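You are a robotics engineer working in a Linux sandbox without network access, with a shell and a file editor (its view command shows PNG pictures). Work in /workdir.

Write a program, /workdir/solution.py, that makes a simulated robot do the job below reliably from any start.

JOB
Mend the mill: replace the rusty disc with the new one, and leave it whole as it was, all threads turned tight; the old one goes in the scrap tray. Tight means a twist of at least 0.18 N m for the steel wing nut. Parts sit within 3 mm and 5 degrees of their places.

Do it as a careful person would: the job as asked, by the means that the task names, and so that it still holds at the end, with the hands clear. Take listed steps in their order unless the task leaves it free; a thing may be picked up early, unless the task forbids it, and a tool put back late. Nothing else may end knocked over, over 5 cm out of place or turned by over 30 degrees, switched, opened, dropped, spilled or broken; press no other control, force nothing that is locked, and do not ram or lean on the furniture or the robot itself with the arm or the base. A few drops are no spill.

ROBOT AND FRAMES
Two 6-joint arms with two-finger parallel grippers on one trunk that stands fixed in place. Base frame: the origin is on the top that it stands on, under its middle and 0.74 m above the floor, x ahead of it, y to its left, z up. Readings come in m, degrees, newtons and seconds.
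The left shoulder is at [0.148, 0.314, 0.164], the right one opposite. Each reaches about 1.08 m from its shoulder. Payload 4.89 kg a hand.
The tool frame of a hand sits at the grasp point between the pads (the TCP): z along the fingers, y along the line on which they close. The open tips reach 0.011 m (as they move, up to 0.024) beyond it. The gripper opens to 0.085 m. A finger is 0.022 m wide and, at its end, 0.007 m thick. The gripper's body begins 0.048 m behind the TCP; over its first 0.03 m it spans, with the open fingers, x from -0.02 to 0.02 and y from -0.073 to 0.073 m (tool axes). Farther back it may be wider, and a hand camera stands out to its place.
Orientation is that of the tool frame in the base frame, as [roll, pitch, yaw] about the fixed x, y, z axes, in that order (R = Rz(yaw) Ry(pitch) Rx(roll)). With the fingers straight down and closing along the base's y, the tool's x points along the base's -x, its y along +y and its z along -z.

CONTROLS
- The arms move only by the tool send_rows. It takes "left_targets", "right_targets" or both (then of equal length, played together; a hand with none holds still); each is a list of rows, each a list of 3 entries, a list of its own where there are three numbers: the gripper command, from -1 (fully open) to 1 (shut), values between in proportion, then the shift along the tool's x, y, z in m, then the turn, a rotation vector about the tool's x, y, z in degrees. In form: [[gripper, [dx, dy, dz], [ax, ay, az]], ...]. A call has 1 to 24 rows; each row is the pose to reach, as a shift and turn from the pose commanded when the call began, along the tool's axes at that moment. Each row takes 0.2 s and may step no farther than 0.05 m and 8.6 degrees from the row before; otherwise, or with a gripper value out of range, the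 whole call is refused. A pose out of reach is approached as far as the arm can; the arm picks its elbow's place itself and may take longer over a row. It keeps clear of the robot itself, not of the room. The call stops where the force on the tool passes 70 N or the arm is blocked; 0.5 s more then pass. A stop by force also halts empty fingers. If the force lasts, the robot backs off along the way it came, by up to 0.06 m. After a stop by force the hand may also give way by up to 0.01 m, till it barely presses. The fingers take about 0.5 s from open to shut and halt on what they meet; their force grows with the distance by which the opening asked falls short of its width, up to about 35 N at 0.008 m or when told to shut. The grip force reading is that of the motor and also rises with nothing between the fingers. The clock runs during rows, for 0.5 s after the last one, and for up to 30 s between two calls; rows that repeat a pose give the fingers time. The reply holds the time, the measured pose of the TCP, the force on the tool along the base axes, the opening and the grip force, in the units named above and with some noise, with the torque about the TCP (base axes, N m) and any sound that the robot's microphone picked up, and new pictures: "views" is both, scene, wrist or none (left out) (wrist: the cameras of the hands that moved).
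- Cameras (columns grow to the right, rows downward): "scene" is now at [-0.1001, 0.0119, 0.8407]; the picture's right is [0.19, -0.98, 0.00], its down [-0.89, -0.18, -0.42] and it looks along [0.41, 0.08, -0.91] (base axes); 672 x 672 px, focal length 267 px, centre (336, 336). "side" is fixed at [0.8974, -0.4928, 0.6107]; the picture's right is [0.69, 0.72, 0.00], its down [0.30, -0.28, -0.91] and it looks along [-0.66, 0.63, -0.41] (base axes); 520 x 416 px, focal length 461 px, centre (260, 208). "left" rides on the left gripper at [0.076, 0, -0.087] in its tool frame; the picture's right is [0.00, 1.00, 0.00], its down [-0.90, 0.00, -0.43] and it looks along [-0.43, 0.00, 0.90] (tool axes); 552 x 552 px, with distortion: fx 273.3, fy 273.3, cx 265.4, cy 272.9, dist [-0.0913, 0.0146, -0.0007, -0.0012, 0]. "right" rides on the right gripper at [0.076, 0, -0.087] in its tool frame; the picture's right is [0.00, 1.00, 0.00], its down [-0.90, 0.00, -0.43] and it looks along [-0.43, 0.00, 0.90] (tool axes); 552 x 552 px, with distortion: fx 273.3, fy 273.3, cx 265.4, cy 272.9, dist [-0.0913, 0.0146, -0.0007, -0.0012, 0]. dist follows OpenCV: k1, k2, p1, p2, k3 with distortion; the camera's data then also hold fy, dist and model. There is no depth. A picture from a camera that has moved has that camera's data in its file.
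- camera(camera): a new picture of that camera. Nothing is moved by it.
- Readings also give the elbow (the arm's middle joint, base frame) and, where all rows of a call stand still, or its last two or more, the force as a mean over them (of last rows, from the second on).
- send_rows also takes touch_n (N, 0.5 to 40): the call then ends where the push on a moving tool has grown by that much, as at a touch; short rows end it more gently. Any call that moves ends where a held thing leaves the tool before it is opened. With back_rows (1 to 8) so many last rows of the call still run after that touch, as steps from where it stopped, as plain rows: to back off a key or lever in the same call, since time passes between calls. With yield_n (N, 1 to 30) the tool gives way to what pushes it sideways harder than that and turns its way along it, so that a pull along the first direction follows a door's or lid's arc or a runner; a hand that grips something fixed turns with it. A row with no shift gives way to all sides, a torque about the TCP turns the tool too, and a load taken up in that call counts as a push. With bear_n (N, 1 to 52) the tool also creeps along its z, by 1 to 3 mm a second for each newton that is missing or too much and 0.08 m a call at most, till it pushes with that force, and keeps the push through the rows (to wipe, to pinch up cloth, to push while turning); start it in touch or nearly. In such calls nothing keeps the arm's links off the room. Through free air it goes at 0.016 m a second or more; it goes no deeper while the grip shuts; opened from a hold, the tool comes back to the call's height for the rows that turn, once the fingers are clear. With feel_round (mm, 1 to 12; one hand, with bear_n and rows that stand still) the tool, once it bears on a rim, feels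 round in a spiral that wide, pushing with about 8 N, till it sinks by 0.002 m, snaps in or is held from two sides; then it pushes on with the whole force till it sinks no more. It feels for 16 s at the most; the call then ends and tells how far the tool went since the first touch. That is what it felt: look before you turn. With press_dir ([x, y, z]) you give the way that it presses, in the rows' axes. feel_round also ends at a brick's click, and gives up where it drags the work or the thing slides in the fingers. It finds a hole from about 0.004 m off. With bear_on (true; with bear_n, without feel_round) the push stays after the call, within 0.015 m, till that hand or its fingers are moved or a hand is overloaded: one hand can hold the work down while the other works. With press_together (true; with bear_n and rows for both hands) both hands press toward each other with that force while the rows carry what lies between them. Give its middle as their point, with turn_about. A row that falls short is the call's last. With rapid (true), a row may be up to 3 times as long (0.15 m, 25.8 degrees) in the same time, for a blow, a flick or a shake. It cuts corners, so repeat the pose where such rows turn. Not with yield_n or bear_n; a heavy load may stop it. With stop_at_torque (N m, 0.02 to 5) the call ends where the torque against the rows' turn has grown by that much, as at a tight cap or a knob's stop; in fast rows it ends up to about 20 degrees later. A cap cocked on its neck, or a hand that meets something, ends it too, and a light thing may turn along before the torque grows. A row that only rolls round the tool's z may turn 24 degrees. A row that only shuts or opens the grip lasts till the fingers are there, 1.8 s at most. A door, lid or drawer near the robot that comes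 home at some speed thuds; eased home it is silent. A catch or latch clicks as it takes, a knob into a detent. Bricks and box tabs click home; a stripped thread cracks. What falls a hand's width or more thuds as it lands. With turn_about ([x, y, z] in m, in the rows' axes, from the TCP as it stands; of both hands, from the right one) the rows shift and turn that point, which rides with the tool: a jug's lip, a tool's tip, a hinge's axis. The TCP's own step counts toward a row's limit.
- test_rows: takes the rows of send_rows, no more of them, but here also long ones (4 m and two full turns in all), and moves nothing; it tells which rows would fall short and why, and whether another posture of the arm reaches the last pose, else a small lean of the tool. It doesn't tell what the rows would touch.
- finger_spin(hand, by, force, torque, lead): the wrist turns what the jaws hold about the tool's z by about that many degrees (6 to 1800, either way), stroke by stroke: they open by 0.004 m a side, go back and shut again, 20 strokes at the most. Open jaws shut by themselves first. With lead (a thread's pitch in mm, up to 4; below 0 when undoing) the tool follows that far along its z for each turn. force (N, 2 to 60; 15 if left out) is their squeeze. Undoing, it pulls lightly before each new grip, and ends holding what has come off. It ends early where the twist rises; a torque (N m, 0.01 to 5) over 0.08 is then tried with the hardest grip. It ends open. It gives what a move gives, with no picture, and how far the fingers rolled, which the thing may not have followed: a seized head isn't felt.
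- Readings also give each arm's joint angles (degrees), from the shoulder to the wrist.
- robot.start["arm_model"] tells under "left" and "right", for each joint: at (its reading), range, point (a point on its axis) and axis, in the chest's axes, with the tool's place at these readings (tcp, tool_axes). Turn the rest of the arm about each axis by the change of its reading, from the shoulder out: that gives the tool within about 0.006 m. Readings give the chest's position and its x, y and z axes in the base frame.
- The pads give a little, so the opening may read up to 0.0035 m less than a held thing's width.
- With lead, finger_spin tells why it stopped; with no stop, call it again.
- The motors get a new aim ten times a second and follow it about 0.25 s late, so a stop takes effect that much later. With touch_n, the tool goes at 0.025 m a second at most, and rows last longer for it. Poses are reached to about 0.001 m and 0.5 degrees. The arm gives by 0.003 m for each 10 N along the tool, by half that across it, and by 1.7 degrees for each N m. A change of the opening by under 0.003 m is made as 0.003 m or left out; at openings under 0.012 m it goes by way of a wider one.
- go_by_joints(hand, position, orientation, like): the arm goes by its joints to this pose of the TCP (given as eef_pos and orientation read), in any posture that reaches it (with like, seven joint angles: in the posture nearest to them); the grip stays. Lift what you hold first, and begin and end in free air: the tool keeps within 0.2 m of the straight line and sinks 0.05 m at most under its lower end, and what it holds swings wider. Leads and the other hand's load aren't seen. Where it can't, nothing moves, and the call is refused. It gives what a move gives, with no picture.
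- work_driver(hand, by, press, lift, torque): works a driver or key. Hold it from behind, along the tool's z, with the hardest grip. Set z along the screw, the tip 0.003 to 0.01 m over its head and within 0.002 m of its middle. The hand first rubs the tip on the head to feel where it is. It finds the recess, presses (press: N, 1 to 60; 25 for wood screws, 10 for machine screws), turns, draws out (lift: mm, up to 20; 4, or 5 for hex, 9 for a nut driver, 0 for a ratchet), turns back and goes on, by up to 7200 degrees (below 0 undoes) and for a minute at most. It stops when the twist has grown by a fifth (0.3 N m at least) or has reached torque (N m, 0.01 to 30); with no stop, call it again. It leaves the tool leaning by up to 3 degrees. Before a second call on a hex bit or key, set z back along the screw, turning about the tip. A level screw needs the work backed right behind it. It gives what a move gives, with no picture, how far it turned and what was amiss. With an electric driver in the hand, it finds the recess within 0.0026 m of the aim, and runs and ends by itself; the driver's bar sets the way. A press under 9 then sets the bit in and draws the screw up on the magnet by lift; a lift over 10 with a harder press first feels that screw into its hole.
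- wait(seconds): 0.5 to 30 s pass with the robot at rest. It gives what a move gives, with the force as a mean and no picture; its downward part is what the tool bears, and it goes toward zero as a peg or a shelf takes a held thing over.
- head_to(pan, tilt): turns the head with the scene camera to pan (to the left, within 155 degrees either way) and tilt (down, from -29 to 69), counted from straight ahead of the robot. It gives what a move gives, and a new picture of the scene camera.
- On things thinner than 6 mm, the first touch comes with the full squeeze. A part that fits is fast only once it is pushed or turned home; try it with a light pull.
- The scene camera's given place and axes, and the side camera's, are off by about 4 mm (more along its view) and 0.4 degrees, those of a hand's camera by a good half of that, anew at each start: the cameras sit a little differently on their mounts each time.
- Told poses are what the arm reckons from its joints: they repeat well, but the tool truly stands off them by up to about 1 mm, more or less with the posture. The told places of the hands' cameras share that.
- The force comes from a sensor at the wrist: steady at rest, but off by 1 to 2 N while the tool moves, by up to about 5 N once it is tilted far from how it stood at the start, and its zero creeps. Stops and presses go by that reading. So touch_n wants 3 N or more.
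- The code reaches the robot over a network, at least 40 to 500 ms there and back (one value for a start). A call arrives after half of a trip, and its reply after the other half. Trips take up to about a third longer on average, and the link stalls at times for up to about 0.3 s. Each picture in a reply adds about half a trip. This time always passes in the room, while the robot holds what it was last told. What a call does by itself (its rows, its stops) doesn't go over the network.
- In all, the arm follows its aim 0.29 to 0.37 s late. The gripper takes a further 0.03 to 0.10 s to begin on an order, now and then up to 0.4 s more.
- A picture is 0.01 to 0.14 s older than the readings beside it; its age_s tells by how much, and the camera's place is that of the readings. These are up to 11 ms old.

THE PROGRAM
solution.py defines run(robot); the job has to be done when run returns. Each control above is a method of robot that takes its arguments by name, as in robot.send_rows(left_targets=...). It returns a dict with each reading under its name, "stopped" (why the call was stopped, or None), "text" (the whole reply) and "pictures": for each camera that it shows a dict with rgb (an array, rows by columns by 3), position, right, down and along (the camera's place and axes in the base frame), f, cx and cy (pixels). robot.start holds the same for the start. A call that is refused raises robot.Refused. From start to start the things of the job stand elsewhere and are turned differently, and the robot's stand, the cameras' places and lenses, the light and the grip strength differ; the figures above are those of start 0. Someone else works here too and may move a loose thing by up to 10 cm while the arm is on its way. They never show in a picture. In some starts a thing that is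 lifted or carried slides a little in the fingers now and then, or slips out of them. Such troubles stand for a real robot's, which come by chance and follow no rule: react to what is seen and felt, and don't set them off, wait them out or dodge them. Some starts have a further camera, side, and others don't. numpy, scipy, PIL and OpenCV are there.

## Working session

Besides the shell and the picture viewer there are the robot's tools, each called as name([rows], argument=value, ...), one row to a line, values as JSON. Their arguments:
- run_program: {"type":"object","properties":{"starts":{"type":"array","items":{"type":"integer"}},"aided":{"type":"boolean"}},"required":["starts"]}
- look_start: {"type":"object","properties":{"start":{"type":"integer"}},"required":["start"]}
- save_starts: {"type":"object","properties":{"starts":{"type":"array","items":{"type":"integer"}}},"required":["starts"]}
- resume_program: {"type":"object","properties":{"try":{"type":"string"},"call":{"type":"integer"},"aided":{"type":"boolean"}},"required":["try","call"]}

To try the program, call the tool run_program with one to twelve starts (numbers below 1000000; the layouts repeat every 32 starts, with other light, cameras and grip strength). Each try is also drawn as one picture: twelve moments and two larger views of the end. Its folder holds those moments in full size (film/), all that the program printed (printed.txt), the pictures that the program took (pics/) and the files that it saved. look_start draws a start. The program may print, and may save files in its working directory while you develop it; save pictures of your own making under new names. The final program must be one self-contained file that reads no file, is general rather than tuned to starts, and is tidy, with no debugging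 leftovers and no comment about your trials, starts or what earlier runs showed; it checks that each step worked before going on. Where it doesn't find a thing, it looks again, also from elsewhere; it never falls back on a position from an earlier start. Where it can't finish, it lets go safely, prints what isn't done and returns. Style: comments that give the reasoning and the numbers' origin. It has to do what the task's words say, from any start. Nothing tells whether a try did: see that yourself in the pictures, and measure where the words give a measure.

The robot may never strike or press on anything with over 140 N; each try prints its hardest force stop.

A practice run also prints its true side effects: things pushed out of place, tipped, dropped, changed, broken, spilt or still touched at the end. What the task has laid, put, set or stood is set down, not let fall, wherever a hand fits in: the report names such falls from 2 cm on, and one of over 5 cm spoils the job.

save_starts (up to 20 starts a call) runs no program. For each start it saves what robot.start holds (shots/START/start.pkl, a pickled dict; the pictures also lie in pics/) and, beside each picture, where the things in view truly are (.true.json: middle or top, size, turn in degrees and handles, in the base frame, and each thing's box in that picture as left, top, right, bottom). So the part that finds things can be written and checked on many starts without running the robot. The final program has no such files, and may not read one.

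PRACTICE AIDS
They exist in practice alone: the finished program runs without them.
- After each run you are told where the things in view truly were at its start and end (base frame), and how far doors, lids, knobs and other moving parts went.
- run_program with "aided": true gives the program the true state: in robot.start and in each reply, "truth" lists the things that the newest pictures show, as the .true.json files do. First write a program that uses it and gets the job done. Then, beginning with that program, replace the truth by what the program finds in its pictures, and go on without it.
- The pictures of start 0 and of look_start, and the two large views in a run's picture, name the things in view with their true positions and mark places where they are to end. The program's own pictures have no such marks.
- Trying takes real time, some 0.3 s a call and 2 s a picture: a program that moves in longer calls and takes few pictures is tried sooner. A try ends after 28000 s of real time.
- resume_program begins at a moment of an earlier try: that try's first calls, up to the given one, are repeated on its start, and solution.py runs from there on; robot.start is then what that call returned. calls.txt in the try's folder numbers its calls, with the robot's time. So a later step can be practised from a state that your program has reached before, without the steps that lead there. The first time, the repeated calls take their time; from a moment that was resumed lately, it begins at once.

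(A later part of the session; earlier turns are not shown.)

```bash
cd /workdir; ls; ls src; wc -l src/*
```

```text
__pycache__
build.sh
e1.py
e10.py
e11.py
e12.py
e13.py
e14.py
e15.py
e2.py
e3.py
e4.py
e5.py
e6.py
e7.py
e8.py
e9.py
kin.py
last.sh
lib0.py
mock.py
mont.py
old
pics
runs
sh.py
shots
solution.py
src
start0
t.py
t_fit.py
t_fit2.py
t_fit3.py
t_kin.py
t_pawl.py
t_pawl2.py
t_plan.py
t_why.py
tab.py
v
v0.py
v1.py
v2.py
v3.py
v4.py
v5.py
v6.py
vis.py
x_gap.py
x_log.py
x_mock.py
x_probe.py
x_run.py
x_truth.py
1_base.py
2_arm.py
3_hand.py
4_see.py
5_world.py
6_eyes.py
7_job.py
  115 src/1_base.py
  280 src/2_arm.py
  196 src/3_hand.py
  218 src/4_see.py
  152 src/5_world.py
  251 src/6_eyes.py
  388 src/7_job.py
 1600 total
```

```bash
cd /workdir; cat src/1_base.py src/2_arm.py
```

```text
from contextlib import suppress
from functools import reduce
from itertools import chain, product

import cv2
import numpy as np
from scipy import ndimage
from scipy.spatial import ConvexHull
from scipy.spatial.transform import Rotation

# Lengths are in metres and angles in degrees; a pose is a 4 x 4 matrix.
MM = 0.001
X, Y, Z = np.eye(3)


class Trouble(Exception):
    """A step can't be done; the text says why."""


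class NoRoom(Trouble):
    """No pose or way keeps clear of everything. Nothing has moved."""


class Mishap(Trouble):
    """A step went wrong in a way that a new look and a new try may mend."""


# ---------------------------------------------------------------- geometry

def norm(v):
    return np.sqrt(np.einsum("...i,...i->...", v, v))


def unit(v):
    v = np.asarray(v, float)
    return v / np.maximum(norm(v), 1e-12)[..., None]


def pose(place=(0, 0, 0), axes=np.eye(3)):
    result = np.eye(4)
    result[:3, :3], result[:3, 3] = axes, place
    return result


def shift(x=0.0, y=0.0, z=0.0):
    return pose((x, y, z))


def turn(axis, angle):
    return pose(axes=Rotation.from_rotvec(unit(axis) * np.radians(angle)).as_matrix())


def aimed(place, z, x):
    """The pose whose z is given and whose x is as near as can be to the one given."""
    z = unit(z)
    x = unit(x - z * np.dot(x, z))
    return pose(place, np.column_stack([x, np.cross(z, x), z]))


def inverse(a):
    return np.linalg.inv(a)


def carry(a, points):
    """Points given in the frame of pose a, in the frame that a is given in."""
    return np.asarray(points, float) @ a[:3, :3].T + a[:3, 3]


def twist(a):
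    """The rotation vector of a pose, or of each of many."""
    return np.degrees(Rotation.from_matrix(a[..., :3, :3]).as_rotvec())


def straight(a, b, step, angle=8.0):
    """Evenly spaced poses on the straight way from a (left out) to b."""
    move, spin = b[:3, 3] - a[:3, 3], twist(inverse(a) @ b)
    count = int(max(1, np.ceil(norm(move) / step), np.ceil(norm(spin) / angle)))
    return [pose(move * t) @ a @ turn(spin, norm(spin) * t) for t in np.arange(1, count + 1) / count]


# A solid is a function that gives the signed distance of points from it.

def capsule(a, b, radius):
    a, way = np.asarray(a, float), np.subtract(b, a)

    def distance(points):
        off = points - a
        part = np.clip(off @ way / max(way @ way, 1e-12), 0, 1)
        return norm(off - part[..., None] * way) - radius
    return distance


def outside(*beyond):
    """Distance from a body, given how far points lie beyond each of its square-set faces."""
    return np.sqrt(sum(np.maximum(b, 0) ** 2 for b in beyond)) + np.minimum(reduce(np.maximum, beyond), 0)


def cylinder(a, b, radius):
    middle, axis, half = np.add(a, b) / 2, unit(np.subtract(b, a)), norm(np.subtract(b, a)) / 2

    def distance(points):
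        off = points - middle
        along = off @ axis
        return outside(np.abs(along) - half, norm(off - along[..., None] * axis) - radius)
    return distance


def box(frame, low, high):
    back, middle, half = inverse(frame), np.add(low, high) / 2, np.subtract(high, low) / 2

    def distance(points):
        return outside(*np.moveaxis(np.abs(carry(back, points) - middle) - half, -1, 0))
    return distance


# ---------------------------------------------------------------- the robot's shape

FULL_WIDTH = 0.085
# The hand camera in the tool frame (data sheet): x is the picture's right, z the view.
CAMERA = aimed((0.076, 0, -0.087), (-0.43, 0, 0.903), Y)
# The controller refuses poses that bring the arm near the rest of the robot or near its own
# limbs; by the post it treats the gripper like a rod 0.1 m thick (all probed with test_rows).
BODY_GAP, OWN_GAP = 0.005, 0.025
GUARD = np.array([(0, 0, z, 0.049) for z in (-0.06, -0.085, -0.11)])


def tip_reach(width):
    """How far the finger tips stand beyond the TCP: they swing on a parallelogram."""
    return np.interp(width, (0, 0.026, 0.043, 0.064, 0.085), (0.0242, 0.0242, 0.0223, 0.0181, 0.0111))


def gripper_balls(width):
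    """Balls (x, y, z, radius in the tool frame) that fill the fingers, links, palm and camera.

    The outline is that of the data sheet, refined with side views of one hand from the other.
    """
    half, tip = width / 2 / MM, tip_reach(width) / MM
    joint, knee = np.array([half + 19, tip - 52]), np.array([53 + half * 0.24, -62 - half * 0.4])
    balls = [(0, 0, -68, 20), (0, 0, -95, 24), (0, 0, -122, 38), (0, 0, -145, 38), (58, 0, -113, 14)]
    for side in (-1, 1):
        balls += [(83, side * 6, -101, 19), (0, side * 26, -80, 20)]
        for x in (-1, 1):
            balls += [(x * 7, side * (half + 3.5), tip - 4, 4.5)]
            balls += [(x * 4.5, side * (half + 6.5), tip - back, 7) for back in (13, 24, 35)]
            balls += [(x * 8, side * y, z, 12) for y, z in (joint, (joint + knee) / 2, knee, (50, -88))]
    return np.array(balls) * MM


def post_solids():
    """The camera post, which is part of the robot: foot, plate, leaning pole and head."""
    return [cylinder((0, 0, 0), (0, 0, 0.08), 0.05),
            box(pose(), (-0.115, -0.026, 0.08), (0.075, 0.026, 0.10)),
            capsule((0, 0, 0.10), (-0.16, 0, 0.772), 0.015),
            capsule((-0.15, 0, 0.84), (-0.12, 0, 0.84), 0.12)]


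def beads(a, b, radius):
    """A row of balls that stands in for a capsule."""
    return np.linspace([*a, radius], [*b, radius], int(2 + 2 * norm(np.subtract(b, a)) / radius))


def post_balls():
    """The post as it hides things from a camera."""
    return np.vstack([beads((0, 0, 0.01), (0, 0, 0.05), 0.055), beads((0, 0, 0.10), (-0.16, 0, 0.772), 0.021),
                      *(beads((-0.11, y, 0.09), (0.064, y, 0.09), 0.016) for y in (-0.015, 0.015))])


class Arm:
    """Kinematics of one arm, for many postures at once.

    Both are the same six-joint arm with three parallel axes, the left one mirrored. Only
    the posture of the start is used (arm ahead, elbow up, wrist not flipped), so that every
    way can be sent as plain rows.
    """

    def __init__(self, start, name):
        model = start["arm_model"][name]
        real = [0, 1, 3, 4, 5, 6]                      # the third entry is no joint
        at = np.array(model["point"])[real] + start["chest position"]
        across = np.array(model["axis"][1])
        self.mirror = np.array([1.0, -np.sign(at[0, 1]), 1.0])
        self.shoulder = at[0]
        self.upper, self.fore = (norm(v - across * (v @ across)) for v in (at[2] - at[1], at[3] - at[2]))
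        self.aside = abs((at[4] - at[0]) @ across)
        self.wrist = norm(at[5] - at[4]) / np.sqrt(2)  # the last point lies as far along the tool
        self.tool = norm(np.add(model["tcp"], start["chest position"]) - at[5]) + self.wrist
        self.limits = np.array(model["range"])[real] + [2, -2]
        self.limits[4] = 14, 166                       # away from the wrist's dead points
        self.limits[2] = 15, 157.5                     # the elbow neither stretched nor folded shut

    def chain(self, joints):
        """Elbow, the three wrist points, the parallel axes' direction and the tool's pose."""
        q = np.radians(np.atleast_2d(joints)).T[..., None]
        ahead, across = np.cos(q[0]) * X + np.sin(q[0]) * Y, np.cos(q[0]) * Y - np.sin(q[0]) * X

        def leaning(angle):
            return np.sin(angle) * ahead + np.cos(angle) * Z
        link = leaning(q[1] + q[2] - q[3] + np.pi / 2)
        z = np.cos(q[4]) * across + np.sin(q[4]) * leaning(q[1] + q[2] - q[3] + np.pi)
        x = -np.cos(q[5]) * link - np.sin(q[5]) * np.cross(z, link)
        elbow = self.upper * leaning(q[1])
        first = elbow + self.fore * leaning(q[1] + q[2])
        second = first + self.aside * across
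        third = second + self.wrist * link
        points = [self.shoulder + p * self.mirror for p in (elbow, first, second, third, third + self.tool * z)]
        x, z = x * self.mirror, z * self.mirror
        tool = np.tile(np.eye(4), (len(x), 1, 1))
        tool[:, :3] = np.stack([x, np.cross(z, x), z, points[4]], -1)
        return points[:4], across * self.mirror, tool

    def tools(self, joints):
        return self.chain(joints)[2]

    def solve(self, poses):
        """Joint angles for tool poses; NaN where there are none within the limits."""
        poses = np.asarray(poses).reshape(-1, 4, 4)
        x, z = poses[:, :3, 0] * self.mirror, poses[:, :3, 2] * self.mirror
        third = (poses[:, :3, 3] - self.shoulder) * self.mirror - self.tool * z
        with np.errstate(invalid="ignore", divide="ignore"):
            q0 = np.arctan2(third[:, 1], third[:, 0]) - np.arcsin(self.aside / norm(third[:, :2]))
            ahead = np.column_stack([np.cos(q0), np.sin(q0), 0 * q0])
            across = np.cross(Z, ahead)
            link = unit(np.cross(z, across))
            second = third - self.wrist * link
            out, up = (second * ahead).sum(1), second[:, 2]
            q2 = np.arccos((out ** 2 + up ** 2 - self.upper ** 2 - self.fore ** 2) / (2 * self.upper * self.fore))
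            q1 = np.arctan2(out, up) - np.arctan2(self.fore * np.sin(q2), self.upper + self.fore * np.cos(q2))
            q3 = q1 + q2 + np.pi / 2 - np.arctan2((link * ahead).sum(1), link[:, 2])
            q4 = np.arccos((z * across).sum(1))
            q5 = np.arctan2(-(x * np.cross(z, link)).sum(1), -(x * link).sum(1))
            middle = self.limits.mean(1)
            joints = (np.degrees(np.column_stack([q0, q1, q2, q3, q4, q5])) - middle + 180) % 360 - 180 + middle
            joints[~((joints >= self.limits[:, 0]) & (joints <= self.limits[:, 1])).all(1)] = np.nan
        return joints

    def limbs(self, joints):
        """Capsules (end, end, radius) round the arm's housings and tubes, shoulder first."""
        (elbow, first, second, third), across, tool = self.chain(joints)
        link, z = unit(third - second), tool[:, :3, 2]
        return [(self.shoulder + 0.04 * across, self.shoulder + 0.155 * across, 0.063),
                (self.shoulder + 0.138 * across, elbow + 0.138 * across, 0.052),
                (elbow + 0.01 * across, elbow + 0.155 * across, 0.063),
                (elbow + 0.007 * across, first + 0.007 * across, 0.042),
                (first - 0.015 * across, second, 0.042),
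                (second - 0.02 * link, third, 0.042),
                (third - 0.02 * z, third + 0.085 * z, 0.041)], tool

    def foot(self):
        return capsule(self.shoulder * (1, 1, 0), self.shoulder + 0.01 * Z, 0.07)

    def solids(self, joints, width):
        """The whole arm as an obstacle for the other one."""
        limbs, tool = self.limbs(joints)
        hand = [(carry(tool[0], (0, -0.045, -0.07)), carry(tool[0], (0, 0.045, -0.07)), 0.04),
                (carry(tool[0], (0, 0, -0.13)), carry(tool[0], (0.083, 0, -0.101)), 0.035),
                (carry(tool[0], (0, -width / 2, 0)), carry(tool[0], (0, width / 2, 0)), 0.03)]
        return [self.foot()] + [capsule(a[0], b[0], r) for a, b, r in limbs] + [capsule(*c) for c in hand]

    def balls(self, joints, width):
        """The whole arm as it hides things from a camera; that camera's own case is left out."""
        limbs, tool = self.limbs(joints)
        hand = gripper_balls(width)
        hand = hand[hand[:, 0] < 0.05]
        return np.vstack([beads(self.shoulder * (1, 1, 0), self.shoulder + 0.04 * Z, 0.08),
                          *(beads(a[0], b[0], radius + 0.006) for a, b, radius in limbs),
                          np.column_stack([carry(tool[0], hand[:, :3]), hand[:, 3] + 0.002])])

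    def room(self, joints, balls, body, things):
        """The least gap round the arm in each posture; -1 for postures that don't exist.

        balls ride on the tool, body holds the solids of the rest of the robot and things
        those of the room.
        """
        joints = np.atleast_2d(joints)
        gap, real = np.full(len(joints), -1.0), ~np.isnan(joints[:, 0])
        if not real.any():
            return gap
        limbs, tool = self.limbs(joints[real])
        points, radii = [], []
        for (a, b, radius), count in zip(limbs, (3, 11, 4, 11, 5, 5, 5)):
            points.append(a[:, None] + (b - a)[:, None] * np.linspace(0, 1, count)[:, None])
            radii += [radius] * count
        balls = np.vstack([GUARD, balls])
        points.append(np.einsum("nij,kj->nki", tool[:, :3, :3], balls[:, :3]) + tool[:, None, :3, 3])
        hand = len(radii)
        wrist, guard = hand - 15, slice(hand, hand + len(GUARD))
        points, radii = np.concatenate(points, 1), np.r_[radii, balls[:, 3]]
        to_body, to_things = radii.copy(), radii.copy()
        to_body[:guard.stop] += BODY_GAP
        to_things[guard] = 0
        gaps = [(solid(points) - to_body).min(1) for solid in body]
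        gaps += [(solid(points) - to_things).min(1) for solid in things]
        # Against its own limbs: wrist and hand can meet foot and upper arm, the hand the forearm too.
        own = [(self.foot()(points[:, wrist:]) - to_things[wrist:]).min(1)]
        for (a, b, radius), begin in zip(limbs, (wrist, wrist, hand, hand)):
            off, way = points[:, begin:] - a[:, None], (b - a)[:, None]
            part = np.clip((off * way).sum(2) / (way * way).sum(2), 0, 1)
            own.append((norm(off - part[..., None] * way) - to_things[begin:]).min(1) - radius)
        gaps.append(3 * (np.min(own, 0) - OWN_GAP))    # OWN_GAP is a berth already: little more is wanted
        gap[real] = np.min(gaps, 0)
        return gap


# How far (m) the hand can move for a degree of each joint, roughly: for spacing the checks.
SWEEP = np.radians([0.6, 0.7, 0.55, 0.3, 0.26, 0.1])


def between(a, b, step=0.012):
    """Postures from a (left out) to b."""
    count = int(max(1, np.ceil(norm((b - a) * SWEEP) / step)))
    return a + (b - a) * (np.arange(1, count + 1) / count)[:, None]


def through(corners):
    return np.vstack([corners[:1]] + [between(a, b) for a, b in zip(corners, corners[1:])])


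def grow_trees(start, goal, blocked, limits, random):
    """Corners of some free way: two trees of straight joint moves are grown towards each other."""
    def grow(tree, towards):
        index = int(np.argmin(norm((np.array([joints for joints, _ in tree]) - towards) * SWEEP)))
        way = between(tree[index][0], towards)
        bad = blocked(way)
        reach = int(np.argmax(bad)) - 2 if bad.any() else len(way)
        if reach > 0:
            tree.append((way[reach - 1], index))
        return reach > 0, not bad.any()

    def branch(tree):
        way, index = [], len(tree) - 1
        while index is not None:
            joints, index = tree[index]
            way.append(joints)
        return way

    trees = [(start, None)], [(goal, None)]
    for count in range(300):
        one, other = trees[count % 2], trees[1 - count % 2]
        sample = start + (goal - start) * random.random() + random.normal(size=6) * (10 + count / 6)
        if grow(one, np.clip(sample, *limits.T))[0] and grow(other, one[-1][0])[1]:
            return branch(trees[0])[::-1] + branch(trees[1])[1:]
    return None


def plan(arm, start, goal, room, seed=0):
    """A list of postures from start to goal that keeps clear, or None.

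    First tried are ways that rise at both ends and pass the pole on the arm's own side, then a
    search; at last the corners are cut.
    A wide berth is preferred, but near the ends no more is asked than the ends themselves have.
    """
    ends = np.array([start, goal])
    at_ends, random = room(ends) - 0.002, np.random.default_rng(seed)

    def blocked(way):
        near = at_ends + 0.15 * np.maximum(norm((way[:, None] - ends) * SWEEP) - 0.04, 0)
        return room(way) < np.minimum(berth, near.min(1))

    def length(way):
        return norm(np.diff(way, axis=0) * SWEEP).sum()

    def leave(tool, height, aside):
        """Postures that take the tool up, before the pole, and over to the arm's own side of it."""
        side, poses = np.sign(arm.shoulder[1]), [shift(z=max(height - tool[2, 3], 0.01)) @ tool]
        if aside and side * tool[1, 3] < 0.05:
            poses.append(shift(x=max(0.1 - tool[0, 3], 0)) @ poses[-1])
            poses.append(shift(y=side * 0.08 - tool[1, 3]) @ poses[-1])
        if aside and side * tool[1, 3] < aside:
            poses.append(shift(y=side * aside - poses[-1][1, 3]) @ poses[-1])
        return [joints for joints in arm.solve(poses) if not np.isnan(joints[0])]

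    first, last = arm.tools(ends)
    plain = [ends] + [[start, *leave(first, *how), *leave(last, *how)[::-1], goal]
                      for how in product((0.12, 0.2, 0.28, 0.36, 0.45), (0, 0.14, 0.24))]
    found = []
    for berth, search in ((0.03, seed), (0.018, seed), (0.018, True), (0.008, seed), (0.008, True)):
        if search:
            corners = grow_trees(start, goal, blocked, arm.limits, random)
        else:
            corners = next((way for way in plain
                            if not any(blocked(through(way)[::step]).any() for step in (6, 1))), None)
        if corners is None:
            continue
        way = through(corners)
        for _ in range(60 if len(corners) > 2 else 0):
            i, j = np.sort(random.integers(len(way), size=2))
            cut = between(way[i], way[j])
            if length(np.vstack([way[i], cut])) < 0.98 * length(way[i:j + 1]) and not blocked(cut).any():
                way = np.vstack([way[:i + 1], cut, way[j + 1:]])
        found.append((length(way) - 10 * berth, way))
        if length(way) < 1.6 * length(ends) + 0.6:
            break
    return min(found, key=lambda entry: entry[0])[1] if found else None
```

```bash
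cd /workdir; cat src/3_hand.py
```

```text
# ---------------------------------------------------------------- moving a hand

def thinned(poses, count):
    """At most so many of the poses, the last one among them."""
    return [poses[index] for index in np.unique(np.linspace(len(poses) - 1, 0, count).round().astype(int))]


class Link:
    """The robot, with its newest readings and the solids that stand round it."""

    def __init__(self, robot):
        self.robot, self.latest = robot, robot.start
        self.things = {}                               # name -> solids, to keep clear of
        self.shapes = {}                               # name -> shape and frame, for what pictures show
        self.hands = {name: Hand(self, name) for name in ("left", "right")}

    def call(self, control, **arguments):
        try:
            reply = getattr(self.robot, control)(**arguments)
        except self.robot.Refused as refusal:
            raise Trouble(f"the robot refused a move ({refusal})") from None
        self.latest = {**self.latest, **reply}         # a picture comes without readings
        return reply

    def record(self, name, shape, frame, solids):
        self.things[name], self.shapes[name] = solids, (shape, frame)

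    def forget(self, name):
        self.things.pop(name, None)
        self.shapes.pop(name, None)

    def frame(self, name):
        return self.shapes[name][1]

    def solids(self, without=()):
        return [solid for name, solids in self.things.items() if name not in without for solid in solids]


class Hand:
    """One arm with its gripper and camera."""

    def __init__(self, link, name):
        self.link, self.name, self.arm = link, name, Arm(link.latest, name)
        self.aim = self.pose                           # the pose commanded last; rows count from it
        self.opening = FULL_WIDTH                      # the width commanded last
        self.load = None                               # balls round what it holds, in the tool frame
        self.mount_error = np.eye(4)                   # how the camera sits off its told place

    def reading(self, name):
        return np.array(self.link.latest[f"{self.name}_{name}"], float)

    @property
    def pose(self):
        return pose(self.reading("eef_pos"),
                    Rotation.from_euler("xyz", self.reading("orientation"), degrees=True).as_matrix())

    @property
    def joints(self):
        return np.delete(self.reading("joint angles"), 2)

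    @property
    def width(self):
        return float(self.reading("width"))

    @property
    def other(self):
        return next(hand for hand in self.link.hands.values() if hand is not self)

    @property
    def solids(self):
        return self.arm.solids(self.joints, self.width)

    def room(self, width=None, load=None, without=()):
        """A function that gives the gap round this arm for postures, as things stand now."""
        balls = gripper_balls(self.width if width is None else width)
        if load is not None:
            balls = np.vstack([balls, load])
        body, things = post_solids() + self.other.solids, self.link.solids(without)
        return lambda joints: self.arm.room(joints, balls, body, things)

    def gaps(self, ways, width=None, without=()):
        """The least gap round the arm along each of some ways (equally long lists of poses).

        width is the fingers' opening: one for all poses of a way, or one for each.
        """
        if not len(ways):
            return np.zeros(0)
        joints = self.arm.solve(ways).reshape(len(ways), -1, 6)
        # A joint that would have to unwind by a full turn on the way rules that way out.
        gaps = np.where((np.abs(np.diff(joints, axis=1)) > 90).any((1, 2)), -1.0, 1.0)
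        for step, opening in enumerate(np.broadcast_to(width, joints.shape[1])):
            left = gaps > 0
            gaps[left] = np.minimum(gaps[left], self.room(opening, without=without)(joints[left, step]))
        return gaps

    def best(self, options, way, cost, purpose, **what):
        """The option whose way leaves most room. More than 12 mm counts no extra; cost is in m."""
        gaps = self.gaps([way(*option) for option in options], **what)
        ranked = sorted(np.flatnonzero(gaps > 0), key=lambda index: cost(*options[index]) - min(gaps[index], 0.012))
        for index in ranked[:25]:
            poses = way(*options[index])
            # Ask the controller too, for a way 2 mm nearer to the pole than is planned.
            nearer = [pose(2 * MM * unit(((-0.04, 0, 0) - carry(p, -0.09 * Z)) * (1, 1, 0))) @ p for p in poses]
            lead = self.route(nearer[0], self.room(without=self.link.things))
            if lead is not None and self.allows(thinned(lead, 12) + thinned(nearer, 12)):
                return options[index]
        raise NoRoom(f"there is no room to {purpose}")

    def rows(self, poses):
        rows, grip, last = [], 1 - 2 * self.opening / FULL_WIDTH, np.zeros(3)
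        for step in inverse(self.aim) @ np.array(poses):
            spin = twist(step)                         # past half a turn it has to go on, not flip over
            last = min((spin + whole * unit(spin) for whole in (0, -360, 360)), key=lambda v: norm(v - last))
            rows.append([grip, step[:3, 3].tolist(), last.tolist()])
        return {f"{self.name}_targets": rows}

    def allows(self, poses):
        """Whether the controller, which has a check of its own, would play these poses."""
        try:
            return "fall short" not in self.link.robot.test_rows(**self.rows(thinned(poses, 24)))["text"]
        except self.link.robot.Refused:
            return False

    def send(self, poses, **options):
        """Play the poses as rows. Tells whether a stop that was asked for ended them early."""
        for first in range(0, len(poses), 24):
            part = poses[first:first + 24]
            reply = self.link.call("send_rows", **self.rows(part), **options)
            why = reply["stopped"] or ("a pose was out of reach" if "out of reach" in reply["text"] else "")
            if "row's line" in why:                    # a touch leaves the aim on the way
                way = [p for a, b in zip([self.aim] + part, part) for p in straight(a, b, 0.2 * MM)]
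                self.aim = min(way, key=lambda p, at=self.pose: norm(p[:3, 3] - at[:3, 3]))
            else:
                self.aim = self.pose if why else part[-1]
            if self.load is not None and ("left the tool" in why or self.width < 2 * MM):
                self.load = None
                raise Mishap("a part slipped out of the fingers")
            if any(word in why for word in ("its limit", "blocked", "out of reach")):
                raise Trouble(why)
            if why:
                return True
        return False

    def line(self, goal, step=0.015, **options):
        return self.send(straight(self.aim, goal, step), **options)

    def move(self, by, step=0.015, **options):
        return self.line(pose(by) @ self.aim, step, **options)

    def grip(self, width):
        self.opening = width
        self.send([self.aim])

    def route(self, goal, room, seed=0):
        """Rows along a planned way to a pose, or None."""
        start, end = self.arm.solve([self.aim, goal])
        way = plan(self.arm, self.joints if np.isnan(start[0]) else start, end, room, seed) if room(end)[0] > 0 else None
        if way is None:
            return None
        # The arm lags and so cuts corners: rows are no longer than the gap round it allows.
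        way = np.vstack([between(a, b, 2 * MM) for a, b in zip(way, way[1:])])
        tools, stride = self.arm.tools(way), np.clip(room(way), 0.015, 0.042)
        poses, last = [self.aim], way[0]
        for joints, tool, most in zip(way, tools, stride):
            step = inverse(poses[-1]) @ tool
            if (norm(step[:3, 3]) > most or norm(twist(step)) > 7.0
                    or norm((joints - last) * SWEEP) > 1.5 * most):
                poses.append(tool)
                last = joints
        return poses[1:] + straight(poses[-1], goal, 0.045, 8.4)

    def travel(self, goal, opening=None):
        """Go to a pose through free air; the fingers may change meanwhile."""
        if opening is not None:
            self.opening = opening
        room = self.room(max(self.width, self.opening), self.load)
        for seed in range(4):
            poses = self.route(goal, room, seed)
            if poses is not None and self.allows(poses):
                self.send(poses)
                return self.settle()
        raise NoRoom(f"no free way was found for the {self.name} arm")

    def settle(self):
        """In free air, take out what the tool is off its aim, so that errors don't add up."""
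        goal, off = self.aim, inverse(self.aim) @ self.pose
        if norm(off[:3, 3]) > 0.8 * MM or norm(twist(off)) > 0.5:
            self.aim = self.pose
            self.line(goal)

    def force(self, goal):
        """Go to a pose close by and give the force on the tool there, as a mean over 0.6 s."""
        self.send([goal] * 4)
        return self.reading("wrist_force")
```

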